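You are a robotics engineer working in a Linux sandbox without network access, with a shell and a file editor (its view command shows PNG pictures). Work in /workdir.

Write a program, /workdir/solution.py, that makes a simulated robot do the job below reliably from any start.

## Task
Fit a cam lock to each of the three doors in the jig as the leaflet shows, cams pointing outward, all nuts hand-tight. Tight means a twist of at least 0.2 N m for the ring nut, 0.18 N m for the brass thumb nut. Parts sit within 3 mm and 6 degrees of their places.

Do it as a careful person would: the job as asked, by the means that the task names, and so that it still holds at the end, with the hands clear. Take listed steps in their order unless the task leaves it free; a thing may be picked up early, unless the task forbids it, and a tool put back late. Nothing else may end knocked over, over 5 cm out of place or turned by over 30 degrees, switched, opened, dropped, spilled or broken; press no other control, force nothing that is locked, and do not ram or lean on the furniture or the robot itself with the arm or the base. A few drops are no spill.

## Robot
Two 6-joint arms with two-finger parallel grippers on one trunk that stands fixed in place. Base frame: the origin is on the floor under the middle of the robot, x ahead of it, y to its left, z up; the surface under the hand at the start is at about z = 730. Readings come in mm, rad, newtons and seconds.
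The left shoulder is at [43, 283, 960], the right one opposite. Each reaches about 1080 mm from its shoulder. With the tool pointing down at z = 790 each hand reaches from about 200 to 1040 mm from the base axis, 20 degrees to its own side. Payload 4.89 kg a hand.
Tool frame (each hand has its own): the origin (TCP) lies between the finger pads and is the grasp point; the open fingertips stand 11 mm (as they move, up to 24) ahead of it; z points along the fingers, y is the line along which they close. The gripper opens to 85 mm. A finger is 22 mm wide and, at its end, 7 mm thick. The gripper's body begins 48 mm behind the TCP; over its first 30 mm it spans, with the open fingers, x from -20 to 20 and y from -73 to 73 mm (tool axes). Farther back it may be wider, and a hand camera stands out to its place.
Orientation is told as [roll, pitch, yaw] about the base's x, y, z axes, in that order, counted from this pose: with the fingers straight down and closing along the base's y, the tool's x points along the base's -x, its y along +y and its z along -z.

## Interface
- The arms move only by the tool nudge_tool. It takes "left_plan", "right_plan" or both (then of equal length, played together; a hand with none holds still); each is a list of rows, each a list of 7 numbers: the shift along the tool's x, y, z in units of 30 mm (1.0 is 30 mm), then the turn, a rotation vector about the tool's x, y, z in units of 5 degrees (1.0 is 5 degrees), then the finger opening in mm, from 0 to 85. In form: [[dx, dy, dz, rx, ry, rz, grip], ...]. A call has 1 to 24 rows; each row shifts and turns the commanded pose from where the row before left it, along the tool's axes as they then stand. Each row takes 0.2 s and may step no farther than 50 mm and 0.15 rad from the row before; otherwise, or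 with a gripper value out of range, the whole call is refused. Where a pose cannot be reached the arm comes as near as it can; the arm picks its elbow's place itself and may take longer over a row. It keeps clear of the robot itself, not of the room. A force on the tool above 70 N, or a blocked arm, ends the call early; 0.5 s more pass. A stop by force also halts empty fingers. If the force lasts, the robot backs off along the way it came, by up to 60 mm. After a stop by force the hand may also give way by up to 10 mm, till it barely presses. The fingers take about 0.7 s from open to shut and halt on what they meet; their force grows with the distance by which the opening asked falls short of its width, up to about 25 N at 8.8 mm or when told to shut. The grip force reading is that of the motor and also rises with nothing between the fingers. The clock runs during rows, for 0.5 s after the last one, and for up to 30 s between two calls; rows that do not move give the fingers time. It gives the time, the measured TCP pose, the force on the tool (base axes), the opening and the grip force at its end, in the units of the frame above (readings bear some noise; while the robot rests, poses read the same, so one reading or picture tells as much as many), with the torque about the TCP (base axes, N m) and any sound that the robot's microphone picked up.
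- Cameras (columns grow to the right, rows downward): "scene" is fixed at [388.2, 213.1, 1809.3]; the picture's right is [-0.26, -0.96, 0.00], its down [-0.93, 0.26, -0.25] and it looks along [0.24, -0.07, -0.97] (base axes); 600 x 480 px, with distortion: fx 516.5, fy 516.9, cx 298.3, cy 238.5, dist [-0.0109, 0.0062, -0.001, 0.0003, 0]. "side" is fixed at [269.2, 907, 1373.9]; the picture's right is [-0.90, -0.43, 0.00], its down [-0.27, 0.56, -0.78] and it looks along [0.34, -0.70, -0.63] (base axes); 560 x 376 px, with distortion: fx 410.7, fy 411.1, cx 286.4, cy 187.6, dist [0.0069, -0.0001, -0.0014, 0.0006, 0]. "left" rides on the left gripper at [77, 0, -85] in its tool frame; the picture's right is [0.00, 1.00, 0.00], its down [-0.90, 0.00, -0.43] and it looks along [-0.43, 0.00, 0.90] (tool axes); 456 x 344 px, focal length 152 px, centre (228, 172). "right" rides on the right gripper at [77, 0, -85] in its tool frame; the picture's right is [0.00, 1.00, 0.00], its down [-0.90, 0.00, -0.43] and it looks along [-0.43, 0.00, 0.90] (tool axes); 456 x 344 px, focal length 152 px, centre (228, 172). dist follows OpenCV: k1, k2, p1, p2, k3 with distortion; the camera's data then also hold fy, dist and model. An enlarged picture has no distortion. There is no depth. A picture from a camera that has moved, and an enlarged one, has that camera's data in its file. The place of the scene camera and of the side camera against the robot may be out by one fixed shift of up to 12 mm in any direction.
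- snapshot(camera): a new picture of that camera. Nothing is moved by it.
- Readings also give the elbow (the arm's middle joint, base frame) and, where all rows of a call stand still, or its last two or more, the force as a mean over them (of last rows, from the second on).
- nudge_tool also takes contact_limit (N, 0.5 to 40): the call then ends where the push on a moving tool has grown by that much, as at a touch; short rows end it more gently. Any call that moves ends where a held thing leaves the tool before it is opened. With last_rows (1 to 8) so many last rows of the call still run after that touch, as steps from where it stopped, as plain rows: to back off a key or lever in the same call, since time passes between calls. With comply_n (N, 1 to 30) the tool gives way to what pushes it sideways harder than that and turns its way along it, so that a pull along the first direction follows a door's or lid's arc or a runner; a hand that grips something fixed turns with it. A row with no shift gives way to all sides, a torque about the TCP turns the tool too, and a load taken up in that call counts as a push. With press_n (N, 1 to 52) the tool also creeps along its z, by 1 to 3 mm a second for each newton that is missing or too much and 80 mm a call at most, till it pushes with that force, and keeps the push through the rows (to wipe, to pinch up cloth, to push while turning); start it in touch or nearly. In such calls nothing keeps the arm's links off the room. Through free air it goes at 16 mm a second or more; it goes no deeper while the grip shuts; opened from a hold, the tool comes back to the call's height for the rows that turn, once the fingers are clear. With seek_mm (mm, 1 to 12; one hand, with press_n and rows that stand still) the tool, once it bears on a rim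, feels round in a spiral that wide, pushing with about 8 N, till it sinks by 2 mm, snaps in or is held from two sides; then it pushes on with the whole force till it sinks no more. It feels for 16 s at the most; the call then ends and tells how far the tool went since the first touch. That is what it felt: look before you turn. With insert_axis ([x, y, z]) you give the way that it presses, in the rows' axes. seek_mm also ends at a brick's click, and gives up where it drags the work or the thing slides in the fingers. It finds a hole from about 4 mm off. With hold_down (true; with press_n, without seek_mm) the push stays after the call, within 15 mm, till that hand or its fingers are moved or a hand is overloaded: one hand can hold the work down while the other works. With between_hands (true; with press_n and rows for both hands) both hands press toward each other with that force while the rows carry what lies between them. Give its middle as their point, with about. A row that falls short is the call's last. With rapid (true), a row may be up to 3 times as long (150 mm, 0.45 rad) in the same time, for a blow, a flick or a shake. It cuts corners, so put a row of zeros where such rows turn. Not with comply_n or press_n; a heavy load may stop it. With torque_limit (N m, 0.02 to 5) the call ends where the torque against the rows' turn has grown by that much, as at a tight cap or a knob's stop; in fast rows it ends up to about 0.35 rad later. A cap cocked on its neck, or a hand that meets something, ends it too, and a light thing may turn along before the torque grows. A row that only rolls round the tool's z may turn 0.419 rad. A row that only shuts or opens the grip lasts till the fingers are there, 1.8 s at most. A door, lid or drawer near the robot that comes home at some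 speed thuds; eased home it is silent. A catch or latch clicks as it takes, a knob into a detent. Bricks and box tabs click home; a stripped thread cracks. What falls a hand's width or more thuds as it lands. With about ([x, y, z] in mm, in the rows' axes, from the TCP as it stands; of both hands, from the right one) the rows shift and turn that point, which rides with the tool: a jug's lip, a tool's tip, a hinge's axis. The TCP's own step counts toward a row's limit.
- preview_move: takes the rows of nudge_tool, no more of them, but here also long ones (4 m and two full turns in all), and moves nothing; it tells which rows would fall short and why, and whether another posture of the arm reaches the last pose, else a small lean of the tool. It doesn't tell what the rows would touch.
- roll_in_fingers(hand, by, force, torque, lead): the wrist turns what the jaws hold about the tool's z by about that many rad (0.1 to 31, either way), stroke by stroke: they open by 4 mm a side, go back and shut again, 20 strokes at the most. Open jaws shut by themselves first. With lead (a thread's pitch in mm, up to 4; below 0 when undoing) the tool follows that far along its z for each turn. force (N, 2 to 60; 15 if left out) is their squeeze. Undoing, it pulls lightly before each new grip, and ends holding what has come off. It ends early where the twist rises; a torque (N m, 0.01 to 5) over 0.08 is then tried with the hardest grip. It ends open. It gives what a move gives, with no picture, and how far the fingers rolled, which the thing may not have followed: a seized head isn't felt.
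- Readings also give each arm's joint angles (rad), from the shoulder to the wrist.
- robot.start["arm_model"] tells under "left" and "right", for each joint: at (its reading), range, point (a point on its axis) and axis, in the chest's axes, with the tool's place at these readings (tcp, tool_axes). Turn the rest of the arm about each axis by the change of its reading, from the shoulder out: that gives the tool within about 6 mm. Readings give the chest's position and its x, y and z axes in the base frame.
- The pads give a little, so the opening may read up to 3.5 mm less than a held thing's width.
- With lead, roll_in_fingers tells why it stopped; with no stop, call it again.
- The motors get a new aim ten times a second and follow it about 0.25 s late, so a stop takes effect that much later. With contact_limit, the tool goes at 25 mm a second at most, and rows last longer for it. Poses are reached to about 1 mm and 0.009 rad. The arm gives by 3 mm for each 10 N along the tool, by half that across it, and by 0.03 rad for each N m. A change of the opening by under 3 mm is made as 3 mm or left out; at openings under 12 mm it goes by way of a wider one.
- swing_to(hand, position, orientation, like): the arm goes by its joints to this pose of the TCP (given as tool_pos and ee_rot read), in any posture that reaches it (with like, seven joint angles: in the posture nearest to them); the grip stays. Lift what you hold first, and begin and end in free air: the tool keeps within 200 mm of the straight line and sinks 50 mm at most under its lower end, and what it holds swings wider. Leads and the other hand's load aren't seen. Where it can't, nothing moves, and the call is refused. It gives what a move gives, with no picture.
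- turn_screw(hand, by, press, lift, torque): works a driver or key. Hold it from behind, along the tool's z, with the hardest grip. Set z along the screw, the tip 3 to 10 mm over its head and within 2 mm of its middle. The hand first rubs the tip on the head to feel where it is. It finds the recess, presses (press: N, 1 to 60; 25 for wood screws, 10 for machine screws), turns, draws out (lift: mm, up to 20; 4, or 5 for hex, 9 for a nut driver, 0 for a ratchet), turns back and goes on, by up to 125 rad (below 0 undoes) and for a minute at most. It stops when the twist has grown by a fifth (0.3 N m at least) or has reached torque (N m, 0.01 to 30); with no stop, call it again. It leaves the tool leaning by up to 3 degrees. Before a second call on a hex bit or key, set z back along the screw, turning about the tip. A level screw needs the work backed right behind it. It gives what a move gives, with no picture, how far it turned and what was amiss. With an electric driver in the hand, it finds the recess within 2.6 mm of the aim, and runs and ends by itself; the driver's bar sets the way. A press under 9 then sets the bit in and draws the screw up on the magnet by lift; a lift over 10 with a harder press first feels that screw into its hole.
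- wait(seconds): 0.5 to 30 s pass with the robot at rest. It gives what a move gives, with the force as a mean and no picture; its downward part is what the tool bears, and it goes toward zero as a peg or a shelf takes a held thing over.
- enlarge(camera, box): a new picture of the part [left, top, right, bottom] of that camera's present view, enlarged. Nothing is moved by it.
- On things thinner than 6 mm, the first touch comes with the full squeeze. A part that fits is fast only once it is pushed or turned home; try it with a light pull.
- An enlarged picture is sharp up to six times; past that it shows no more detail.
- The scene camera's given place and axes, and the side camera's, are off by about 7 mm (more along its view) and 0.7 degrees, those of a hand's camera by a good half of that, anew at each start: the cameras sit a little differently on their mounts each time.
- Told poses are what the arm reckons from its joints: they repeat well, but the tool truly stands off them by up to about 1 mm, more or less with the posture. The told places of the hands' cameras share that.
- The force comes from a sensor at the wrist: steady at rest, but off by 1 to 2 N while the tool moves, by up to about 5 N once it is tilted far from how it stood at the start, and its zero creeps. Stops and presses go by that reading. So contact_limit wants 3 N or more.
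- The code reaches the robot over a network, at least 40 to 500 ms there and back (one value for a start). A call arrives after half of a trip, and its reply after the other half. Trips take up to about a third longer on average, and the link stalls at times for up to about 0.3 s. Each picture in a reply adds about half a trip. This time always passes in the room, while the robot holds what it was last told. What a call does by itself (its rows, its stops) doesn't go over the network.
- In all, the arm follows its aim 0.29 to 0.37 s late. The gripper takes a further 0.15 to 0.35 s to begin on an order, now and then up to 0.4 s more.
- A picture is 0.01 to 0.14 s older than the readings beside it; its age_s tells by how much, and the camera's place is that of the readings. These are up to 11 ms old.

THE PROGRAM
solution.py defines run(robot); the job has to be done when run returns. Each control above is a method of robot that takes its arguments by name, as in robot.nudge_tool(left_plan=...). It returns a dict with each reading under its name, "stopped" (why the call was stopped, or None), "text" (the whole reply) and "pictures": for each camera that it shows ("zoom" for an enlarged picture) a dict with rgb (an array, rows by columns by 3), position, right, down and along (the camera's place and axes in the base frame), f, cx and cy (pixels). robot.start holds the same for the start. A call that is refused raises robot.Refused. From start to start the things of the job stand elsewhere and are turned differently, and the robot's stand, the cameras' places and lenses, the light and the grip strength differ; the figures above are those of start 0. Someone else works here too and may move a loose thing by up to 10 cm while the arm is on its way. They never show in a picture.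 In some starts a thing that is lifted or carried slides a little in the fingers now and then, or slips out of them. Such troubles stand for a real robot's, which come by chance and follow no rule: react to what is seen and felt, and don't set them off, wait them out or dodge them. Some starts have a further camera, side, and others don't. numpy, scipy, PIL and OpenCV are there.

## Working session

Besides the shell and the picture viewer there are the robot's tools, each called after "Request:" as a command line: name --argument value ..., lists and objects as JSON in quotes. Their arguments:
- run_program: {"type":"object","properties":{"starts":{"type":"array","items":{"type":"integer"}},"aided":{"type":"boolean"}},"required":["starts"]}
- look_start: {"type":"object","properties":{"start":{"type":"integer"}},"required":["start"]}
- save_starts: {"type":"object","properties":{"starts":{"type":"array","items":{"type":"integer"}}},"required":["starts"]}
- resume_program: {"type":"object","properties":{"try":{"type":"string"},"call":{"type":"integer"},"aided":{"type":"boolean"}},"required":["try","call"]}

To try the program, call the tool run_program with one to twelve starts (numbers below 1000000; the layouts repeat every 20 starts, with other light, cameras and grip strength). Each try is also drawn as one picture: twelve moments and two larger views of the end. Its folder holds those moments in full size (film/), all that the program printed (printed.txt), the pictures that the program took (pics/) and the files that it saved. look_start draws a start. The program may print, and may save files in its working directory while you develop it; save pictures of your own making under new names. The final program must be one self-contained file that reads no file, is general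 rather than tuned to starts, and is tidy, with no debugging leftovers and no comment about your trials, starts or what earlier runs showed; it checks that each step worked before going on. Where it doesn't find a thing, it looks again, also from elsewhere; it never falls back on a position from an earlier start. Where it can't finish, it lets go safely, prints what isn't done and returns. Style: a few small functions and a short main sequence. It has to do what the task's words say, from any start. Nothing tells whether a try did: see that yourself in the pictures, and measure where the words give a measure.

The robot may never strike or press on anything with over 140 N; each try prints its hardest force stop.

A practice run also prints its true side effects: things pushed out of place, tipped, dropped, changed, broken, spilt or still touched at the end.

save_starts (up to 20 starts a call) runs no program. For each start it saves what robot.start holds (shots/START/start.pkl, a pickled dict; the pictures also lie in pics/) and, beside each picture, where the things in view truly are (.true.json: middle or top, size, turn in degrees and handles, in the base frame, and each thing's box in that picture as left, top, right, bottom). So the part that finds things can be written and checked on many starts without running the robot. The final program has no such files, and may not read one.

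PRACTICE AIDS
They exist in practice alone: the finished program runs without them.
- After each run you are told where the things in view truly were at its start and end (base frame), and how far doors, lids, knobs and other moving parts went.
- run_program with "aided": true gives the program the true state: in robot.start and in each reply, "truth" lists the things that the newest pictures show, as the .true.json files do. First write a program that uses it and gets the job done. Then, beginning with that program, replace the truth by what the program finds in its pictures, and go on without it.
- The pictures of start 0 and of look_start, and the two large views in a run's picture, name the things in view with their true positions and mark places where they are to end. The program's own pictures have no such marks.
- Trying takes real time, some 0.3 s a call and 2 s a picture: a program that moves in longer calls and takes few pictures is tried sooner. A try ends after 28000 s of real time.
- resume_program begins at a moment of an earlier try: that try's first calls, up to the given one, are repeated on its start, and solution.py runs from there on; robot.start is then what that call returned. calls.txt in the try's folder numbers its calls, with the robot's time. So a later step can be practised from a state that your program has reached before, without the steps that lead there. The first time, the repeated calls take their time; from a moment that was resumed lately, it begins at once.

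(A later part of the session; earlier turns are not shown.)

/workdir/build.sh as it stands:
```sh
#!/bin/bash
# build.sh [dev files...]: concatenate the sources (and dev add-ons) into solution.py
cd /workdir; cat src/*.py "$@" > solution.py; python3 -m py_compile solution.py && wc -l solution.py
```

Request:
run_program --starts '[169,171,168]' --aided true

```text
start 169: the program ran to its end; ended at 184 s after 99 calls; force stops 0; side effects: none; picture: runs/032_start169/film.png
truly, at the start (base frame, mm): door jig middle [674.0, 42.0, 742.0], turned -143.0 degrees; lock barrel middle [798.0, -187.0, 760.0], turned 88.0 degrees; red pigeonhole door middle [663.0, 362.0, 752.0], turned -95.0 degrees; lock cam middle [744.0, -178.0, 749.0], turned -89.0 degrees; lock barrel middle [806.0, -238.0, 760.0], turned -89.0 degrees; yellow pigeonhole door middle [655.0, 274.0, 752.0], turned -95.0 degrees; lock cam middle [745.0, -240.0, 749.0], turned -89.0 degrees; lock barrel middle [875.0, -323.0, 739.0], turned 76.0 degrees; blue pigeonhole door middle [671.0, 450.0, 752.0], turned -95.0 degrees; lock cam middle [746.0, -302.0, 749.0], turned -89.0 degrees; ring nut middle [675.0, -179.0, 742.0], turned -89.0 degrees; brass thumb nut middle [607.0, -176.0, 744.0], turned 34.0 degrees; ring nut middle [676.0, -241.0, 742.0], turned -89.0 degrees; brass thumb nut middle [621.0, -242.0, 744.0], turned -89.0 degrees; ring nut middle [677.0, -303.0, 742.0], turned -89.0 degrees; brass thumb nut middle [622.0, -304.0, 744.0], turned -89.0 degrees
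truly, at the end (base frame, mm): door jig middle [674.0, 42.0, 742.0], turned -143.0 degrees; lock barrel middle [798.0, -187.0, 760.0], turned 88.0 degrees; red pigeonhole door middle [663.0, 362.0, 752.0], turned -95.0 degrees; lock cam middle [744.0, -178.0, 749.0], turned -89.0 degrees; lock barrel middle [652.0, 71.0, 768.0], turned 38.0 degrees; yellow pigeonhole door middle [655.0, 274.0, 752.0], turned -95.0 degrees; lock cam middle [745.0, -240.0, 749.0], turned -89.0 degrees; lock barrel middle [875.0, -323.0, 739.0], turned 76.0 degrees; blue pigeonhole door middle [671.0, 450.0, 752.0], turned -95.0 degrees; lock cam middle [746.0, -301.0, 749.0], turned -89.0 degrees; ring nut middle [675.0, -179.0, 742.0], turned -89.0 degrees; brass thumb nut middle [607.0, -176.0, 744.0], turned 34.0 degrees; ring nut middle [676.0, -241.0, 742.0], turned -89.0 degrees; brass thumb nut middle [621.0, -242.0, 744.0], turned -89.0 degrees; ring nut middle [677.0, -303.0, 742.0], turned -89.0 degrees; brass thumb nut middle [622.0, -304.0, 744.0], turned -89.0 degrees

start 171: the program ran to its end; ended at 148 s after 96 calls; force stops 0; side effects: none; picture: runs/032_start171/film.png
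truly, at the start (base frame, mm): door jig middle [643.0, 154.0, 742.0], turned -86.0 degrees; lock barrel middle [708.0, -79.0, 760.0], turned -87.0 degrees; red pigeonhole door middle [574.0, 478.0, 752.0], turned -99.0 degrees; lock cam middle [647.0, -82.0, 749.0], turned -87.0 degrees; lock barrel middle [711.0, -141.0, 760.0], turned -87.0 degrees; yellow pigeonhole door middle [560.0, 392.0, 752.0], turned -99.0 degrees; lock cam middle [651.0, -144.0, 749.0], turned -87.0 degrees; lock barrel middle [715.0, -202.0, 760.0], turned -87.0 degrees; blue pigeonhole door middle [587.0, 565.0, 752.0], turned -99.0 degrees; lock cam middle [654.0, -206.0, 749.0], turned -87.0 degrees; ring nut middle [580.0, -61.0, 742.0], turned 142.0 degrees; brass thumb nut middle [513.0, -42.0, 738.0], turned 81.0 degrees; ring nut middle [582.0, -147.0, 742.0], turned -87.0 degrees; brass thumb nut middle [527.0, -150.0, 744.0], turned -87.0 degrees; ring nut middle [575.0, -199.0, 742.0], turned 68.0 degrees; brass thumb nut middle [492.0, -197.0, 740.0], turned 144.0 degrees
truly, at the end (base frame, mm): door jig middle [643.0, 154.0, 742.0], turned -86.0 degrees; lock barrel middle [708.0, -79.0, 760.0], turned -87.0 degrees; red pigeonhole door middle [574.0, 478.0, 752.0], turned -99.0 degrees; lock cam middle [647.0, -82.0, 749.0], turned -87.0 degrees; lock barrel middle [711.0, -141.0, 760.0], turned -87.0 degrees; yellow pigeonhole door middle [560.0, 392.0, 752.0], turned -99.0 degrees; lock cam middle [651.0, -144.0, 749.0], turned -87.0 degrees; lock barrel middle [607.0, 152.0, 768.0], turned -87.0 degrees; blue pigeonhole door middle [587.0, 565.0, 752.0], turned -99.0 degrees; lock cam middle [654.0, -206.0, 749.0], turned -87.0 degrees; ring nut middle [580.0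, -61.0, 742.0], turned 142.0 degrees; brass thumb nut middle [513.0, -42.0, 738.0], turned 81.0 degrees; ring nut middle [582.0, -147.0, 742.0], turned -87.0 degrees; brass thumb nut middle [527.0, -150.0, 744.0], turned -87.0 degrees; ring nut middle [575.0, -199.0, 742.0], turned 68.0 degrees; brass thumb nut middle [492.0, -197.0, 740.0], turned 144.0 degrees

start 168: the program ran to its end; ended at 132 s after 87 calls; force stops 0; side effects: lock barrel1 is still touched; picture: runs/032_start168/film.png
truly, at the start (base frame, mm): door jig middle [555.0, 195.0, 742.0], turned -155.0 degrees; lock barrel middle [707.0, -68.0, 760.0], turned -90.0 degrees; red pigeonhole door middle [557.0, 492.0, 752.0], turned -89.0 degrees; lock cam middle [646.0, -68.0, 749.0], turned -90.0 degrees; lock barrel middle [707.0, -130.0, 760.0], turned -90.0 degrees; yellow pigeonhole door middle [558.0, 404.0, 752.0], turned -89.0 degrees; lock cam middle [646.0, -130.0, 749.0], turned -90.0 degrees; lock barrel middle [770.0, -203.0, 739.0], turned -97.0 degrees; blue pigeonhole door middle [557.0, 580.0, 752.0], turned -89.0 degrees; lock cam middle [646.0, -192.0, 749.0], turned -90.0 degrees; ring nut middle [617.0, -24.0, 740.0], turned 10.0 degrees; brass thumb nut middle [706.0, 24.0, 736.0], turned 44.0 degrees; ring nut middle [577.0, -130.0, 742.0], turned -90.0 degrees; brass thumb nut middle [522.0, -130.0, 744.0], turned -90.0 degrees; ring nut middle [595.0, -236.0, 740.0], turned 75.0 degrees; brass thumb nut middle [536.0, -226.0, 744.0], turned 123.0 degrees
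truly, at the end (base frame, mm): door jig middle [555.0, 195.0, 742.0], turned -155.0 degrees; lock barrel middle [707.0, -68.0, 760.0], turned -90.0 degrees; red pigeonhole door middle [557.0, 492.0, 752.0], turned -89.0 degrees; lock cam middle [646.0, -68.0, 749.0], turned -90.0 degrees; lock barrel middle [540.0, 225.0, 819.0], turned 26.0 degrees; yellow pigeonhole door middle [558.0, 404.0, 752.0], turned -89.0 degrees; lock cam middle [646.0, -130.0, 749.0], turned -90.0 degrees; lock barrel middle [770.0, -203.0, 739.0], turned -97.0 degrees; blue pigeonhole door middle [557.0, 580.0, 752.0], turned -89.0 degrees; lock cam middle [646.0, -192.0, 749.0], turned -90.0 degrees; ring nut middle [617.0, -24.0, 740.0], turned 10.0 degrees; brass thumb nut middle [706.0, 24.0, 736.0], turned 44.0 degrees; ring nut middle [577.0, -130.0, 742.0], turned -90.0 degrees; brass thumb nut middle [522.0, -130.0, 744.0], turned -90.0 degrees; ring nut middle [595.0, -236.0, 740.0], turned 75.0 degrees; brass thumb nut middle [536.0, -226.0, 744.0], turned 123.0 degrees
```

```bash
cd /workdir && for d in runs/032_*; do echo == $d; grep -v -E "STATE|plan|picked" $d/out.txt | cut -c1-200 | head -12; done
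```

```text
== runs/032_start168
3 7 find_jig scene False [] False None
6 11 find_jig right True [0.53] [556.6 190.7 749.8] t0.2 y-154.5 [np.float32(4.4220734), np.float32(45.076828), np.float32(220.9287)]
66 93 survey 15 missing [] bad []
67 93 jig [554.8 194.5 749.6] t0.1 y-154.7 105
67 93 ===== lock barrel 1 None
73 111 locate lock barrel [ 706.6 -130.   760.1] t0.3 y90.0 | true d[ 0.4 -0.  -0.1] y-90.0 t0 [0.51]
85 131 seat [-0.02  0.18  0.03] y0.0 [-0.02  0.18  0.03] y0.0 []
87 132 Traceback (most recent call last):
  File "solution.py", line 1701, in run
    fit(b,BARREL,1,None)
    ~~~^^^^^^^^^^^^^^^^^
  File "solution.py", line 1690, in fit
== runs/032_start169
3 8 find_jig scene False [] False None
7 12 find_jig right True [0.17, 0.64] [677.4  34.9 749.8] t0.1 y-143.2 [np.float32(3.9754944), np.float32(49.808334), np.float32(220.00061)]
68 110 survey 15 missing [] bad []
69 110 jig [674.2  42.3 749.8] t0.0 y-143.0 105
69 110 ===== lock barrel 1 None
75 136 locate lock barrel [ 806.1 -238.3  759.9] t0.2 y90.5 | true d[-0.1  0.3  0.1] y-89.0 t0 [0.49]
75 136 locate cam [ 744.8 -239.5  749.9] t3.3 y-88.5 | true d[ 0.2 -0.5 -0.9] y-89.0 t0 [0.64]
83 154 seat [-0.14  0.22  0.18] y0.0 [-0.14  0.22  0.18] y0.0 []
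85 156 hold [ 0.26 -0.24  0.12] [-0.01  0.12 -0.  ] [0.48, 0.48] w 16.0
90 172   > nudge_tool {'contact_limit': 4} ['stopped in row 14 (right hand): CONTACT']
90 172 mounted, gap 0.53 [652.1  71.9 777.8] F[0.1 0.4 1.5] T[-0.01 -0.02  0.01] w16.0/45
98 182 locate lock barrel [652.5  71.5 768.3] t0.1 y37.3 | true d[-0.5 -0.5 -0.3] y38.0 t0 [0.52]
== runs/032_start171
3 7 find_jig scene False [] False None
6 11 find_jig right True [0.63] [651.3 151.3 749.7] t0.2 y-86.3 [np.float32(5.4352837), np.float32(46.62883), np.float32(219.6225)]
65 92 survey 15 missing [] bad []
66 92 jig [643.3 154.3 749.9] t0.0 y-86.2 105
66 92 ===== lock barrel 1 None
72 110 locate lock barrel [ 714.7 -202.4  759.4] t0.2 y93.2 | true d[0.3 0.4 0.6] y-87.0 t0 [0.52]
81 125 seat [-0.25 -0.01 -0.58] y0.0 [-0.25 -0.01 -0.58] y0.0 []
83 126 hold [-0.16  0.4  -0.11] [ 0.01  0.07 -0.  ] [0.47, 0.47] w 16.0
87 139   > nudge_tool {'contact_limit': 4} ['stopped in row 16 (right hand): CONTACT']
87 139 mounted, gap -0.27 [606.8 152.3 776.5] F[0.  0.  0.5] T[ 0.   -0.01  0.02] w16.0/22
95 147 locate lock barrel [607.4 152.6 767.7] t0.0 y92.1 | true d[-0.4 -0.6  0.3] y-87.0 t0 [0.52]
96 147 DONE lock barrel 1 barrel z768 y-1
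```

```bash
cd /workdir && tail -4 runs/032_start168/out.txt | cut -c1-200; ./build.sh && grep -c -E "DEV|pickle|open\(" solution.py; ls runs | sed 's/.*start//' | sort -n | uniq | tr '\n' ' '
```

```text
  File "solution.py", line 1150, in check_hold
    raise Failed(f'the {kind.name} has slid in the fingers')
<run_path>.Failed: the lock barrel has slid in the fingers

1602 solution.py
0
0 11 20 21 23 26 41 42 43 45 46 47 50 52 54 56 62 66 67 70 73 100 101 102 103 104 105 106 107 108 109 110 111 112 113 114 115 116 117 118 119 123 124 125 126 127 128 129 130 131 132 133 134 135 136 137 138 139 140 141 142 143 144 146 149 155 156 157 158 159 162 164 165 167 168 169 171 
```

Request:
run_program --starts '[200,206,209,210,211,212,213,214,215,217,218,219]'

```text
start 200: the program ran to its end; ended at 1821 s after 915 calls; force stops 0; side effects: none; picture: runs/033_start200/film.png
truly, at the start (base frame, mm): door jig middle [613.0, 162.0, 742.0], turned 9.0 degrees; lock barrel middle [698.0, 67.0, 738.0], turned -79.0 degrees; red pigeonhole door middle [638.0, 521.0, 752.0], turned -103.0 degrees; lock cam middle [696.0, -18.0, 749.0], turned -90.0 degrees; lock barrel middle [760.0, 2.0, 760.0], turned 132.0 degrees; yellow pigeonhole door middle [618.0, 436.0, 752.0], turned -103.0 degrees; lock cam middle [696.0, -80.0, 749.0], turned -90.0 degrees; lock barrel middle [780.0, -84.0, 760.0], turned 34.0 degrees; blue pigeonhole door middle [657.0, 607.0, 752.0], turned -103.0 degrees; lock cam middle [696.0, -142.0, 749.0], turned -90.0 degrees; ring nut middle [568.0, -92.0, 742.0], turned -70.0 degrees; brass thumb nut middle [572.0, -18.0, 744.0], turned -90.0 degrees; ring nut middle [627.0, -80.0, 742.0], turned -90.0 degrees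; brass thumb nut middle [564.0, 30.0, 738.0], turned 11.0 degrees; ring nut middle [627.0, -142.0, 742.0], turned -90.0 degrees; brass thumb nut middle [572.0, -142.0, 744.0], turned -90.0 degrees
truly, at the end (base frame, mm): door jig middle [613.0, 162.0, 742.0], turned 9.0 degrees; lock barrel middle [619.0, 126.0, 768.0], turned -173.0 degrees; red pigeonhole door middle [514.0, 146.0, 756.0], turned 8.0 degrees; lock cam middle [521.0, 97.0, 775.0], turned 6.0 degrees; lock barrel middle [718.0, 142.0, 768.0], turned -172.0 degrees; yellow pigeonhole door middle [613.0, 161.0, 756.0], turned 8.0 degrees; lock cam middle [621.0, 112.0, 775.0], turned 7.0 degrees; lock barrel middle [520.0, 111.0, 768.0], turned -174.0 degrees; blue pigeonhole door middle [712.0, 177.0, 756.0], turned 8.0 degrees; lock cam middle [719.0, 128.0, 775.0], turned 7.0 degrees; ring nut middle [718.0, 142.0, 765.0], turned 4.0 degrees; brass thumb nut middle [619.0, 126.0, 785.0], turned -64.0 degrees; ring nut middle [520.0, 111.0, 765.0], turned -10.0 degrees; brass thumb nut middle [520.0, 111.0, 785.0], turned -5.0 degrees; ring nut middle [619.0, 126.0, 765.0], turned -13.0 degrees; brass thumb nut middle [718.0, 142.0, 785.0], turned -32.0 degrees
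Trying again: the ring nut is no longer where it was.
All three locks are fitted.

start 206: the program ran to its end; ended at 2657 s after 1574 calls; force stops 0; side effects: none; picture: runs/033_start206/film.png
truly, at the start (base frame, mm): door jig middle [565.0, 201.0, 742.0], turned 166.0 degrees; lock barrel middle [508.0, -62.0, 760.0], turned 113.0 degrees; red pigeonhole door middle [622.0, 498.0, 752.0], turned -81.0 degrees; lock cam middle [646.0, -68.0, 749.0], turned -90.0 degrees; lock barrel middle [528.0, 13.0, 739.0], turned 176.0 degrees; yellow pigeonhole door middle [636.0, 411.0, 752.0], turned -81.0 degrees; lock cam middle [646.0, -130.0, 749.0], turned -90.0 degrees; lock barrel middle [768.0, -178.0, 738.0], turned -5.0 degrees; blue pigeonhole door middle [607.0, 584.0, 752.0], turned -81.0 degrees; lock cam middle [646.0, -192.0, 749.0], turned -90.0 degrees; ring nut middle [577.0, -68.0, 742.0], turned -90.0 degrees; brass thumb nut middle [504.0, -14.0, 736.0], turned 52.0 degrees; ring nut middle [577.0, -130.0, 742.0], turned -90.0 degrees; brass thumb nut middle [520.0, -116.0, 744.0], turned 84.0 degrees; ring nut middle [675.0, -228.0, 742.0], turned -89.0 degrees; brass thumb nut middle [582.0, -236.0, 741.0], turned -103.0 degrees
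truly, at the end (base frame, mm): door jig middle [565.0, 201.0, 742.0], turned 166.0 degrees; lock barrel middle [574.0, 235.0, 768.0], turned -15.0 degrees; red pigeonhole door middle [662.0, 176.0, 756.0], turned 165.0 degrees; lock cam middle [675.0, 223.0, 775.0], turned 164.0 degrees; lock barrel middle [671.0, 210.0, 768.0], turned -16.0 degrees; yellow pigeonhole door middle [565.0, 201.0, 756.0], turned 165.0 degrees; lock cam middle [578.0, 249.0, 775.0], turned 165.0 degrees; lock barrel middle [478.0, 261.0, 768.0], turned -15.0 degrees; blue pigeonhole door middle [468.0, 226.0, 756.0], turned 165.0 degrees; lock cam middle [482.0, 275.0, 775.0], turned 165.0 degrees; ring nut middle [671.0, 210.0, 765.0], turned -4.0 degrees; brass thumb nut middle [671.0, 210.0, 785.0], turned 166.0 degrees; ring nut middle [574.0, 235.0, 765.0], turned 13.0 degrees; brass thumb nut middle [574.0, 235.0, 785.0], turned 163.0 degrees; ring nut middle [478.0, 261.0, 765.0], turned 64.0 degrees; brass thumb nut middle [478.0, 261.0, 785.0], turned 15.0 degrees
Trying again: the left arm was stopped in row 7 (left hand): the held thing left the tool.
Trying again: the lock barrel has slid in the fingers.
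Trying again: the right arm was stopped in row 5 (right hand): the held thing left the tool.
Trying again: the left arm was stopped in row 13 (left hand): the held thing left the tool.
Trying again: the left arm was stopped in row 4 (left hand): the held thing left the tool.
Trying again: the right arm was stopped in row 13 (right hand): the held thing left the tool.
Trying again: the fingers did not close on the cam.
Trying again: the fingers did not close on the cam.
Trying again: the fingers did not close on the cam.
Trying again: something is in the way of the cam.
Trying again: something is in the way of the cam.
Trying again: the fingers did not close on the cam.
Trying again: the fingers did not close on the cam.
Trying again: something is in the way of the cam.
Trying again: the fingers did not close on the cam.
All three locks are fitted.

start 209: the program ran to its end; ended at 1718 s after 943 calls; force stops 0; side effects: none; picture: runs/033_start209/film.png
truly, at the start (base frame, mm): door jig middle [674.0, 42.0, 742.0], turned -143.0 degrees; lock barrel middle [798.0, -187.0, 760.0], turned 88.0 degrees; red pigeonhole door middle [663.0, 362.0, 752.0], turned -95.0 degrees; lock cam middle [744.0, -178.0, 749.0], turned -89.0 degrees; lock barrel middle [806.0, -239.0, 760.0], turned -89.0 degrees; yellow pigeonhole door middle [655.0, 274.0, 752.0], turned -95.0 degrees; lock cam middle [745.0, -240.0, 749.0], turned -89.0 degrees; lock barrel middle [875.0, -323.0, 739.0], turned 76.0 degrees; blue pigeonhole door middle [671.0, 450.0, 752.0], turned -95.0 degrees; lock cam middle [746.0, -302.0, 749.0], turned -89.0 degrees; ring nut middle [675.0, -179.0, 742.0], turned -89.0 degrees; brass thumb nut middle [607.0, -176.0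, 744.0], turned 34.0 degrees; ring nut middle [676.0, -241.0, 742.0], turned -89.0 degrees; brass thumb nut middle [621.0, -242.0, 744.0], turned -89.0 degrees; ring nut middle [677.0, -303.0, 742.0], turned -89.0 degrees; brass thumb nut middle [622.0, -304.0, 744.0], turned -89.0 degrees
truly, at the end (base frame, mm): door jig middle [674.0, 42.0, 742.0], turned -143.0 degrees; lock barrel middle [652.0, 71.0, 768.0], turned -144.0 degrees; red pigeonhole door middle [754.0, 102.0, 756.0], turned -144.0 degrees; lock cam middle [564.0, 23.0, 775.0], turned -144.0 degrees; lock barrel middle [733.0, 131.0, 768.0], turned 35.0 degrees; yellow pigeonhole door middle [673.0, 43.0, 756.0], turned -144.0 degrees; lock cam middle [644.0, 83.0, 775.0], turned -144.0 degrees; lock barrel middle [573.0, 11.0, 768.0], turned -144.0 degrees; blue pigeonhole door middle [594.0, -17.0, 756.0], turned -144.0 degrees; lock cam middle [725.0, 142.0, 775.0], turned -145.0 degrees; ring nut middle [733.0, 131.0, 765.0], turned -57.0 degrees; brass thumb nut middle [733.0, 131.0, 785.0], turned 104.0 degrees; ring nut middle [573.0, 11.0, 765.0], turned -26.0 degrees; brass thumb nut middle [652.0, 71.0, 785.0], turned -31.0 degrees; ring nut middle [652.0, 71.0, 765.0], turned -15.0 degrees; brass thumb nut middle [573.0, 11.0, 785.0], turned -30.0 degrees
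Trying again: the lock barrel is not as it was put.
All three locks are fitted.

start 210: the program ran to its end; ended at 1808 s after 965 calls; force stops 0; side effects: none; picture: runs/033_start210/film.png
truly, at the start (base frame, mm): door jig middle [717.0, 60.0, 742.0], turned -90.0 degrees; lock barrel middle [754.0, -101.0, 751.0], turned -105.0 degrees; red pigeonhole door middle [738.0, 394.0, 752.0], turned -86.0 degrees; lock cam middle [746.0, -168.0, 749.0], turned -90.0 degrees; lock barrel middle [812.0, -199.0, 760.0], turned 83.0 degrees; yellow pigeonhole door middle [744.0, 306.0, 752.0], turned -86.0 degrees; lock cam middle [746.0, -230.0, 749.0], turned -90.0 degrees; lock barrel middle [834.0, -92.0, 739.0], turned 172.0 degrees; blue pigeonhole door middle [731.0, 482.0, 752.0], turned -86.0 degrees; lock cam middle [746.0, -292.0, 749.0], turned -90.0 degrees; ring nut middle [687.0, -149.0, 742.0], turned 35.0 degrees; brass thumb nut middle [603.0, -179.0, 744.0], turned 126.0 degrees; ring nut middle [687.0, -222.0, 742.0], turned -178.0 degrees; brass thumb nut middle [638.0, -238.0, 744.0], turned -49.0 degrees; ring nut middle [799.0, -335.0, 741.0], turned -7.0 degrees; brass thumb nut middle [650.0, -335.0, 741.0], turned 122.0 degrees
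truly, at the end (base frame, mm): door jig middle [717.0, 60.0, 742.0], turned -90.0 degrees; lock barrel middle [682.0, 60.0, 768.0], turned 88.0 degrees; red pigeonhole door middle [717.0, 160.0, 756.0], turned -90.0 degrees; lock cam middle [668.0, -39.0, 775.0], turned -92.0 degrees; lock barrel middle [681.0, 160.0, 768.0], turned 89.0 degrees; yellow pigeonhole door middle [717.0, 60.0, 756.0], turned -91.0 degrees; lock cam middle [668.0, 61.0, 775.0], turned -92.0 degrees; lock barrel middle [682.0, -39.0, 768.0], turned 88.0 degrees; blue pigeonhole door middle [717.0, -40.0, 756.0], turned -91.0 degrees; lock cam middle [667.0, 160.0, 775.0], turned -91.0 degrees; ring nut middle [681.0, 160.0, 765.0], turned 115.0 degrees; brass thumb nut middle [681.0, 160.0, 785.0], turned -169.0 degrees; ring nut middle [681.0, 60.0, 765.0], turned -140.0 degrees; brass thumb nut middle [682.0, 60.0, 785.0], turned 18.0 degrees; ring nut middle [682.0, -39.0, 765.0], turned -34.0 degrees; brass thumb nut middle [682.0, -39.0, 785.0], turned 73.0 degrees
Trying again: the fingers did not close on the lock barrel.
All three locks are fitted.

start 211: the program ran to its end; ended at 1924 s after 855 calls; force stops 0; side effects: none; picture: runs/033_start211/film.png
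truly, at the start (base frame, mm): door jig middle [643.0, 154.0, 742.0], turned -86.0 degrees; lock barrel middle [708.0, -79.0, 760.0], turned -87.0 degrees; red pigeonhole door middle [574.0, 478.0, 752.0], turned -99.0 degrees; lock cam middle [647.0, -82.0, 749.0], turned -87.0 degrees; lock barrel middle [711.0, -141.0, 760.0], turned -87.0 degrees; yellow pigeonhole door middle [560.0, 391.0, 752.0], turned -99.0 degrees; lock cam middle [650.0, -144.0, 749.0], turned -87.0 degrees; lock barrel middle [715.0, -203.0, 760.0], turned -87.0 degrees; blue pigeonhole door middle [587.0, 565.0, 752.0], turned -99.0 degrees; lock cam middle [654.0, -206.0, 749.0], turned -87.0 degrees; ring nut middle [580.0, -61.0, 742.0], turned 142.0 degrees; brass thumb nut middle [513.0, -42.0, 738.0], turned 81.0 degrees; ring nut middle [582.0, -147.0, 742.0], turned -87.0 degrees; brass thumb nut middle [527.0, -150.0, 744.0], turned -87.0 degrees; ring nut middle [575.0, -199.0, 742.0], turned 68.0 degrees; brass thumb nut middle [492.0, -198.0, 740.0], turned 144.0 degrees
truly, at the end (base frame, mm): door jig middle [643.0, 154.0, 742.0], turned -86.0 degrees; lock barrel middle [614.0, 52.0, 768.0], turned -87.0 degrees; red pigeonhole door middle [635.0, 254.0, 756.0], turned -87.0 degrees; lock cam middle [586.0, 251.0, 775.0], turned -87.0 degrees; lock barrel middle [608.0, 152.0, 768.0], turned -87.0 degrees; yellow pigeonhole door middle [643.0, 154.0, 756.0], turned -87.0 degrees; lock cam middle [594.0, 151.0, 775.0], turned -87.0 degrees; lock barrel middle [600.0, 251.0, 768.0], turned -87.0 degrees; blue pigeonhole door middle [649.0, 54.0, 756.0], turned -87.0 degrees; lock cam middle [600.0, 52.0, 775.0], turned -87.0 degrees; ring nut middle [600.0, 251.0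, 765.0], turned -179.0 degrees; brass thumb nut middle [600.0, 251.0, 785.0], turned 157.0 degrees; ring nut middle [608.0, 152.0, 765.0], turned 2.0 degrees; brass thumb nut middle [608.0, 152.0, 785.0], turned -24.0 degrees; ring nut middle [614.0, 52.0, 765.0], turned 107.0 degrees; brass thumb nut middle [614.0, 52.0, 785.0], turned 165.0 degrees
All three locks are fitted.

start 212: the program ran to its end; ended at 1994 s after 1131 calls; force stops 0; side effects: none; picture: runs/033_start212/film.png
truly, at the start (base frame, mm): door jig middle [617.0, 60.0, 742.0], turned -90.0 degrees; lock barrel middle [746.0, -82.0, 738.0], turned -56.0 degrees; red pigeonhole door middle [625.0, 398.0, 752.0], turned -95.0 degrees; lock cam middle [646.0, -168.0, 749.0], turned -90.0 degrees; lock barrel middle [711.0, -192.0, 760.0], turned 71.0 degrees; yellow pigeonhole door middle [618.0, 310.0, 752.0], turned -95.0 degrees; lock cam middle [646.0, -230.0, 749.0], turned -90.0 degrees; lock barrel middle [610.0, -367.0, 739.0], turned -172.0 degrees; blue pigeonhole door middle [632.0, 486.0, 752.0], turned -95.0 degrees; lock cam middle [646.0, -292.0, 749.0], turned -90.0 degrees; ring nut middle [503.0, -96.0, 734.0], turned 170.0 degrees; brass thumb nut middle [522.0, -168.0, 744.0], turned -90.0 degrees; ring nut middle [577.0, -230.0, 742.0], turned -90.0 degrees; brass thumb nut middle [522.0, -230.0, 744.0], turned -90.0 degrees; ring nut middle [678.0, -339.0, 739.0], turned -35.0 degrees; brass thumb nut middle [532.0, -315.0, 744.0], turned -146.0 degrees
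truly, at the end (base frame, mm): door jig middle [617.0, 60.0, 742.0], turned -90.0 degrees; lock barrel middle [582.0, -40.0, 768.0], turned -90.0 degrees; red pigeonhole door middle [617.0, 160.0, 756.0], turned -91.0 degrees; lock cam middle [568.0, -39.0, 775.0], turned -91.0 degrees; lock barrel middle [582.0, 160.0, 768.0], turned 90.0 degrees; yellow pigeonhole door middle [616.0, 60.0, 756.0], turned -91.0 degrees; lock cam middle [567.0, 61.0, 775.0], turned -92.0 degrees; lock barrel middle [581.0, 61.0, 768.0], turned -91.0 degrees; blue pigeonhole door middle [617.0, -40.0, 756.0], turned -91.0 degrees; lock cam middle [568.0, 160.0, 775.0], turned -90.0 degrees; ring nut middle [582.0, 160.0, 765.0], turned -123.0 degrees; brass thumb nut middle [582.0, -40.0, 785.0], turned -28.0 degrees; ring nut middle [581.0, 61.0, 765.0], turned -19.0 degrees; brass thumb nut middle [581.0, 61.0, 785.0], turned -36.0 degrees; ring nut middle [582.0, -40.0, 765.0], turned 41.0 degrees; brass thumb nut middle [582.0, 160.0, 785.0], turned -67.0 degrees
Trying again: the right arm was stopped in row 6 (right hand): the held thing left the tool.
Trying again: the door has slid in the fingers.
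Trying again: the left arm was stopped in row 5 (left hand): the held thing left the tool.
All three locks are fitted.

start 213: the program ran to its end; ended at 2136 s after 1333 calls; force stops 3, the hardest at 158 N; side effects: none; picture: runs/033_start213/film.png
truly, at the start (base frame, mm): door jig middle [644.0, 214.0, 742.0], turned -86.0 degrees; lock barrel middle [707.0, -18.0, 760.0], turned -90.0 degrees; red pigeonhole door middle [572.0, 547.0, 752.0], turned -80.0 degrees; lock cam middle [646.0, -18.0, 749.0], turned -90.0 degrees; lock barrel middle [687.0, 50.0, 748.0], turned 16.0 degrees; yellow pigeonhole door middle [587.0, 460.0, 752.0], turned -80.0 degrees; lock cam middle [646.0, -80.0, 749.0], turned -90.0 degrees; lock barrel middle [641.0, -214.0, 738.0], turned -102.0 degrees; blue pigeonhole door middle [558.0, 634.0, 752.0], turned -80.0 degrees; lock cam middle [646.0, -142.0, 749.0], turned -90.0 degrees; ring nut middle [577.0, 9.0, 742.0], turned -15.0 degrees; brass thumb nut middle [509.0, -6.0, 744.0], turned -95.0 degrees; ring nut middle [577.0, -80.0, 742.0], turned -90.0 degrees; brass thumb nut middle [525.0, -94.0, 744.0], turned -55.0 degrees; ring nut middle [726.0, -112.0, 742.0], turned -114.0 degrees; brass thumb nut middle [508.0, -165.0, 744.0], turned 163.0 degrees
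truly, at the end (base frame, mm): door jig middle [610.0, 219.0, 742.0], turned -99.0 degrees; lock barrel middle [467.0, 125.0, 739.0], turned 46.0 degrees; red pigeonhole door middle [572.0, 547.0, 752.0], turned -80.0 degrees; lock cam middle [558.0, -38.0, 749.0], turned -96.0 degrees; lock barrel middle [591.0, 323.0, 768.0], turned 81.0 degrees; yellow pigeonhole door middle [587.0, 460.0, 752.0], turned -80.0 degrees; lock cam middle [549.0, -100.0, 749.0], turned -96.0 degrees; lock barrel middle [520.0, 140.0, 772.0], turned 80.0 degrees; blue pigeonhole door middle [558.0, 634.0, 752.0], turned -80.0 degrees; lock cam middle [540.0, -162.0, 749.0], turned -95.0 degrees; ring nut middle [489.0, -5.0, 742.0], turned -21.0 degrees; brass thumb nut middle [422.0, -12.0, 744.0], turned -101.0 degrees; ring nut middle [482.0, -93.0, 742.0], turned -97.0 degrees; brass thumb nut middle [424.0, -104.0, 744.0], turned -60.0 degrees; ring nut middle [609.0, -143.0, 742.0], turned -127.0 degrees; brass thumb nut middle [401.0, -173.0, 744.0], turned 158.0 degrees
Trying again: the lock barrel is not where it was seen.
Trying again: no lock barrel was found.
Trying again: the lock barrel does not go home.
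Trying again: the lock barrel does not go home.
Trying again: the lock barrel does not go home.
Trying again: the lock barrel does not go home.
Trying again: the lock barrel does not go home.
Trying again: the lock barrel does not go home.
Trying again: the lock barrel does not go home.
Trying again: the lock barrel does not go home.
Trying again: the lock barrel does not go home.
Trying again: the lock barrel does not go home.
Stopped: the lock barrel does not go home. Not done: lock barrel 3, door 1, door 2, door 3, ring nut 1, ring nut 2, ring nut 3, cam 1, cam 2, cam 3, thumb nut 1, thumb nut 2, thumb nut 3.

start 214: the program ran to its end; ended at 1949 s after 988 calls; force stops 0; side effects: none; picture: runs/033_start214/film.png
truly, at the start (base frame, mm): door jig middle [646.0, 219.0, 742.0], turned -94.0 degrees; lock barrel middle [712.0, 48.0, 748.0], turned 172.0 degrees; red pigeonhole door middle [595.0, 540.0, 752.0], turned -100.0 degrees; lock cam middle [645.0, -23.0, 749.0], turned -91.0 degrees; lock barrel middle [698.0, -33.0, 760.0], turned -82.0 degrees; yellow pigeonhole door middle [580.0, 454.0, 752.0], turned -100.0 degrees; lock cam middle [644.0, -85.0, 749.0], turned -91.0 degrees; lock barrel middle [546.0, -220.0, 739.0], turned -171.0 degrees; blue pigeonhole door middle [610.0, 627.0, 752.0], turned -100.0 degrees; lock cam middle [643.0, -147.0, 749.0], turned -91.0 degrees; ring nut middle [576.0, -22.0, 742.0], turned -91.0 degrees; brass thumb nut middle [523.0, 48.0, 736.0], turned 124.0 degrees; ring nut middle [575.0, -84.0, 742.0], turned -91.0 degrees; brass thumb nut middle [520.0, -83.0, 744.0], turned -91.0 degrees; ring nut middle [728.0, -180.0, 741.0], turned -170.0 degrees; brass thumb nut middle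 [590.0, -191.0, 740.0], turned -169.0 degrees
truly, at the end (base frame, mm): door jig middle [646.0, 219.0, 742.0], turned -94.0 degrees; lock barrel middle [603.0, 123.0, 768.0], turned 84.0 degrees; red pigeonhole door middle [653.0, 319.0, 756.0], turned -95.0 degrees; lock cam middle [604.0, 323.0, 775.0], turned -97.0 degrees; lock barrel middle [618.0, 322.0, 768.0], turned -95.0 degrees; yellow pigeonhole door middle [645.0, 219.0, 756.0], turned -95.0 degrees; lock cam middle [596.0, 223.0, 775.0], turned -94.0 degrees; lock barrel middle [610.0, 222.0, 768.0], turned 86.0 degrees; blue pigeonhole door middle [639.0, 119.0, 756.0], turned -95.0 degrees; lock cam middle [589.0, 124.0, 775.0], turned -95.0 degrees; ring nut middle [618.0, 322.0, 765.0], turned -38.0 degrees; brass thumb nut middle [618.0, 322.0, 785.0], turned -110.0 degrees; ring nut middle [610.0, 222.0, 765.0], turned -53.0 degrees; brass thumb nut middle [610.0, 222.0, 785.0], turned -14.0 degrees; ring nut middle [603.0, 123.0, 765.0], turned -69.0 degrees; brass thumb nut middle [603.0, 123.0, 785.0], turned -50.0 degrees
Trying again: the left arm did not get there.
Trying again: the lock barrel is no longer where it was.
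All three locks are fitted.

start 215: the program ran to its end; ended at 1895 s after 1035 calls; force stops 0; side effects: none; picture: runs/033_start215/film.png
truly, at the start (base frame, mm): door jig middle [617.0, 160.0, 742.0], turned -90.0 degrees; lock barrel middle [664.0, -20.0, 739.0], turned -174.0 degrees; red pigeonhole door middle [629.0, 490.0, 752.0], turned -100.0 degrees; lock cam middle [647.0, -80.0, 749.0], turned -93.0 degrees; lock barrel middle [704.0, -145.0, 760.0], turned -93.0 degrees; yellow pigeonhole door middle [614.0, 404.0, 752.0], turned -100.0 degrees; lock cam middle [643.0, -142.0, 749.0], turned -93.0 degrees; lock barrel middle [703.0, -222.0, 760.0], turned -57.0 degrees; blue pigeonhole door middle [643.0, 577.0, 752.0], turned -100.0 degrees; lock cam middle [640.0, -204.0, 749.0], turned -93.0 degrees; ring nut middle [578.0, -76.0, 742.0], turned -93.0 degrees; brass thumb nut middle [523.0, -73.0, 744.0], turned -93.0 degrees; ring nut middle [568.0, -178.0, 742.0], turned -117.0 degrees; brass thumb nut middle [508.0, 3.0, 736.0], turned 37.0 degrees; ring nut middle [484.0, -121.0, 740.0], turned 147.0 degrees; brass thumb nut middle [583.0, -222.0, 744.0], turned 175.0 degrees
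truly, at the end (base frame, mm): door jig middle [617.0, 160.0, 742.0], turned -90.0 degrees; lock barrel middle [581.0, 160.0, 768.0], turned -90.0 degrees; red pigeonhole door middle [617.0, 260.0, 756.0], turned -91.0 degrees; lock cam middle [567.0, 261.0, 775.0], turned -92.0 degrees; lock barrel middle [581.0, 261.0, 768.0], turned -92.0 degrees; yellow pigeonhole door middle [617.0, 160.0, 756.0], turned -91.0 degrees; lock cam middle [567.0, 161.0, 775.0], turned -90.0 degrees; lock barrel middle [582.0, 60.0, 768.0], turned -92.0 degrees; blue pigeonhole door middle [617.0, 60.0, 756.0], turned -91.0 degrees; lock cam middle [568.0, 61.0, 775.0], turned -92.0 degrees; ring nut middle [581.0, 261.0, 765.0], turned -51.0 degrees; brass thumb nut middle [581.0, 160.0, 785.0], turned -32.0 degrees; ring nut middle [581.0, 160.0, 765.0], turned -64.0 degrees; brass thumb nut middle [581.0, 261.0, 785.0], turned 111.0 degrees; ring nut middle [582.0, 60.0, 765.0], turned 177.0 degrees; brass thumb nut middle [582.0, 60.0, 785.0], turned -118.0 degrees
Trying again: the right arm was stopped in row 21 (right hand): the held thing left the tool.
Trying again: the lock barrel is not where it was seen.
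Trying again: the left arm was stopped in row 7 (left hand): the held thing left the tool.
All three locks are fitted.

start 217: the program ran to its end; ended at 1960 s after 928 calls; force stops 0; side effects: none; picture: runs/033_start217/film.png
truly, at the start (base frame, mm): door jig middle [610.0, 166.0, 742.0], turned -2.0 degrees; lock barrel middle [722.0, 55.0, 738.0], turned 76.0 degrees; red pigeonhole door middle [638.0, 549.0, 752.0], turned -93.0 degrees; lock cam middle [696.0, -18.0, 749.0], turned -90.0 degrees; lock barrel middle [757.0, -80.0, 760.0], turned -90.0 degrees; yellow pigeonhole door middle [634.0, 461.0, 752.0], turned -93.0 degrees; lock cam middle [696.0, -80.0, 749.0], turned -90.0 degrees; lock barrel middle [766.0, -220.0, 739.0], turned 7.0 degrees; blue pigeonhole door middle [643.0, 637.0, 752.0], turned -93.0 degrees; lock cam middle [696.0, -142.0, 749.0], turned -90.0 degrees; ring nut middle [554.0, 52.0, 734.0], turned -178.0 degrees; brass thumb nut middle [556.0, -60.0, 744.0], turned -160.0 degrees; ring nut middle [627.0, -80.0, 742.0], turned -90.0 degrees; brass thumb nut middle [578.0, -111.0, 744.0], turned -69.0 degrees; ring nut middle [774.0, -33.0, 742.0], turned 110.0 degrees; brass thumb nut middle [548.0, -171.0, 744.0], turned -3.0 degrees
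truly, at the end (base frame, mm): door jig middle [610.0, 166.0, 742.0], turned -2.0 degrees; lock barrel middle [509.0, 133.0, 768.0], turned -3.0 degrees; red pigeonhole door middle [510.0, 170.0, 756.0], turned -2.0 degrees; lock cam middle [709.0, 113.0, 775.0], turned -2.0 degrees; lock barrel middle [710.0, 127.0, 768.0], turned -3.0 degrees; yellow pigeonhole door middle [610.0, 165.0, 756.0], turned -2.0 degrees; lock cam middle [608.0, 116.0, 775.0], turned -4.0 degrees; lock barrel middle [609.0, 130.0, 768.0], turned -3.0 degrees; blue pigeonhole door middle [710.0, 164.0, 756.0], turned -2.0 degrees; lock cam middle [508.0, 119.0, 775.0], turned -3.0 degrees; ring nut middle [710.0, 127.0, 765.0], turned -66.0 degrees; brass thumb nut middle [710.0, 127.0, 785.0], turned -98.0 degrees; ring nut middle [609.0, 130.0, 765.0], turned -67.0 degrees; brass thumb nut middle [609.0, 130.0, 785.0], turned -4.0 degrees; ring nut middle [509.0, 133.0, 765.0], turned 175.0 degrees; brass thumb nut middle [509.0, 133.0, 785.0], turned 58.0 degrees
All three locks are fitted.

start 218: the program ran to its end; ended at 1884 s after 939 calls; force stops 0; side effects: none; picture: runs/033_start218/film.png
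truly, at the start (base frame, mm): door jig middle [633.0, 163.0, 742.0], turned -9.0 degrees; lock barrel middle [757.0, -118.0, 760.0], turned -90.0 degrees; red pigeonhole door middle [666.0, 438.0, 752.0], turned -73.0 degrees; lock cam middle [696.0, -118.0, 749.0], turned -90.0 degrees; lock barrel middle [757.0, -180.0, 760.0], turned -90.0 degrees; yellow pigeonhole door middle [692.0, 353.0, 752.0], turned -73.0 degrees; lock cam middle [696.0, -180.0, 749.0], turned -90.0 degrees; lock barrel middle [824.0, -280.0, 738.0], turned 164.0 degrees; blue pigeonhole door middle [641.0, 522.0, 752.0], turned -73.0 degrees; lock cam middle [696.0, -242.0, 749.0], turned -90.0 degrees; ring nut middle [631.0, -60.0, 734.0], turned -27.0 degrees; brass thumb nut middle [689.0, -42.0, 736.0], turned 177.0 degrees; ring nut middle [627.0, -180.0, 742.0], turned -90.0 degrees; brass thumb nut middle [567.0, -166.0, 744.0], turned -171.0 degrees; ring nut middle [704.0, -286.0, 740.0], turned 177.0 degrees; brass thumb nut middle [617.0, -262.0, 744.0], turned -64.0 degrees
truly, at the end (base frame, mm): door jig middle [633.0, 163.0, 742.0], turned -9.0 degrees; lock barrel middle [628.0, 128.0, 768.0], turned -9.0 degrees; red pigeonhole door middle [534.0, 179.0, 756.0], turned -10.0 degrees; lock cam middle [525.0, 129.0, 775.0], turned -12.0 degrees; lock barrel middle [726.0, 112.0, 768.0], turned -9.0 degrees; yellow pigeonhole door middle [634.0, 163.0, 756.0], turned -9.0 degrees; lock cam middle [626.0, 114.0, 775.0], turned -9.0 degrees; lock barrel middle [528.0, 143.0, 768.0], turned 168.0 degrees; blue pigeonhole door middle [732.0, 148.0, 756.0], turned -10.0 degrees; lock cam middle [724.0, 99.0, 775.0], turned -9.0 degrees; ring nut middle [726.0, 112.0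, 765.0], turned -59.0 degrees; brass thumb nut middle [528.0, 143.0, 785.0], turned -161.0 degrees; ring nut middle [628.0, 128.0, 765.0], turned 1.0 degrees; brass thumb nut middle [726.0, 112.0, 785.0], turned -102.0 degrees; ring nut middle [528.0, 143.0, 765.0], turned 167.0 degrees; brass thumb nut middle [628.0, 128.0, 785.0], turned 4.0 degrees
All three locks are fitted.

start 219: the program ran to its end; ended at 1710 s after 907 calls; force stops 0; side effects: none; picture: runs/033_start219/film.png
truly, at the start (base frame, mm): door jig middle [717.0, 160.0, 742.0], turned -90.0 degrees; lock barrel middle [811.0, -73.0, 760.0], turned -89.0 degrees; red pigeonhole door middle [701.0, 479.0, 752.0], turned -87.0 degrees; lock cam middle [750.0, -74.0, 749.0], turned -89.0 degrees; lock barrel middle [725.0, -6.0, 748.0], turned -61.0 degrees; yellow pigeonhole door middle [706.0, 391.0, 752.0], turned -87.0 degrees; lock cam middle [751.0, -136.0, 749.0], turned -89.0 degrees; lock barrel middle [774.0, -269.0, 738.0], turned 106.0 degrees; blue pigeonhole door middle [696.0, 567.0, 752.0], turned -87.0 degrees; lock cam middle [752.0, -198.0, 749.0], turned -89.0 degrees; ring nut middle [681.0, -75.0, 742.0], turned -89.0 degrees; brass thumb nut middle [610.0, -58.0, 744.0], turned 104.0 degrees; ring nut middle [682.0, -137.0, 742.0], turned -89.0 degrees; brass thumb nut middle [627.0, -138.0, 744.0], turned -89.0 degrees; ring nut middle [804.0, -194.0, 742.0], turned 178.0 degrees; brass thumb nut middle [651.0, -194.0, 744.0], turned -115.0 degrees
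truly, at the end (base frame, mm): door jig middle [717.0, 160.0, 742.0], turned -90.0 degrees; lock barrel middle [682.0, 160.0, 768.0], turned -91.0 degrees; red pigeonhole door middle [717.0, 260.0, 756.0], turned -91.0 degrees; lock cam middle [668.0, 261.0, 775.0], turned -91.0 degrees; lock barrel middle [682.0, 260.0, 768.0], turned -91.0 degrees; yellow pigeonhole door middle [717.0, 160.0, 756.0], turned -91.0 degrees; lock cam middle [668.0, 60.0, 775.0], turned -91.0 degrees; lock barrel middle [682.0, 60.0, 768.0], turned 89.0 degrees; blue pigeonhole door middle [717.0, 59.0, 756.0], turned -90.0 degrees; lock cam middle [668.0, 161.0, 775.0], turned -91.0 degrees; ring nut middle [682.0, 260.0, 765.0], turned -47.0 degrees; brass thumb nut middle [682.0, 260.0, 785.0], turned -169.0 degrees; ring nut middle [682.0, 160.0, 765.0], turned -4.0 degrees; brass thumb nut middle [682.0, 160.0, 785.0], turned -28.0 degrees; ring nut middle [682.0, 60.0, 765.0], turned -138.0 degrees; brass thumb nut middle [682.0, 60.0, 785.0], turned -50.0 degrees
All three locks are fitted.
```

```bash
cd /workdir; ls runs/033_start213 runs/033_start213/film; head -c 1500 runs/033_start213/printed.txt; grep -v -E "nudge_tool$|enlarge$" runs/033_start213/calls.txt | head
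```

```text
runs/033_start213:
calls.txt
film
film.png
pics
printed.txt
solution.py

runs/033_start213/film:
00_0s.png
01_50s.png
02_111s.png
03_184s.png
04_297s.png
05_461s.png
06_708s.png
07_885s.png
08_1095s.png
09_1349s.png
10_1759s.png
11_2136s.png
Trying again: the lock barrel is not where it was seen.
Trying again: no lock barrel was found.
Trying again: the lock barrel does not go home.
Trying again: the lock barrel does not go home.
Trying again: the lock barrel does not go home.
Trying again: the lock barrel does not go home.
Trying again: the lock barrel does not go home.
Trying again: the lock barrel does not go home.
Trying again: the lock barrel does not go home.
Trying again: the lock barrel does not go home.
Trying again: the lock barrel does not go home.
Trying again: the lock barrel does not go home.
Stopped: the lock barrel does not go home. Not done: lock barrel 3, door 1, door 2, door 3, ring nut 1, ring nut 2, ring nut 3, cam 1, cam 2, cam 3, thumb nut 1, thumb nut 2, thumb nut 3.
```

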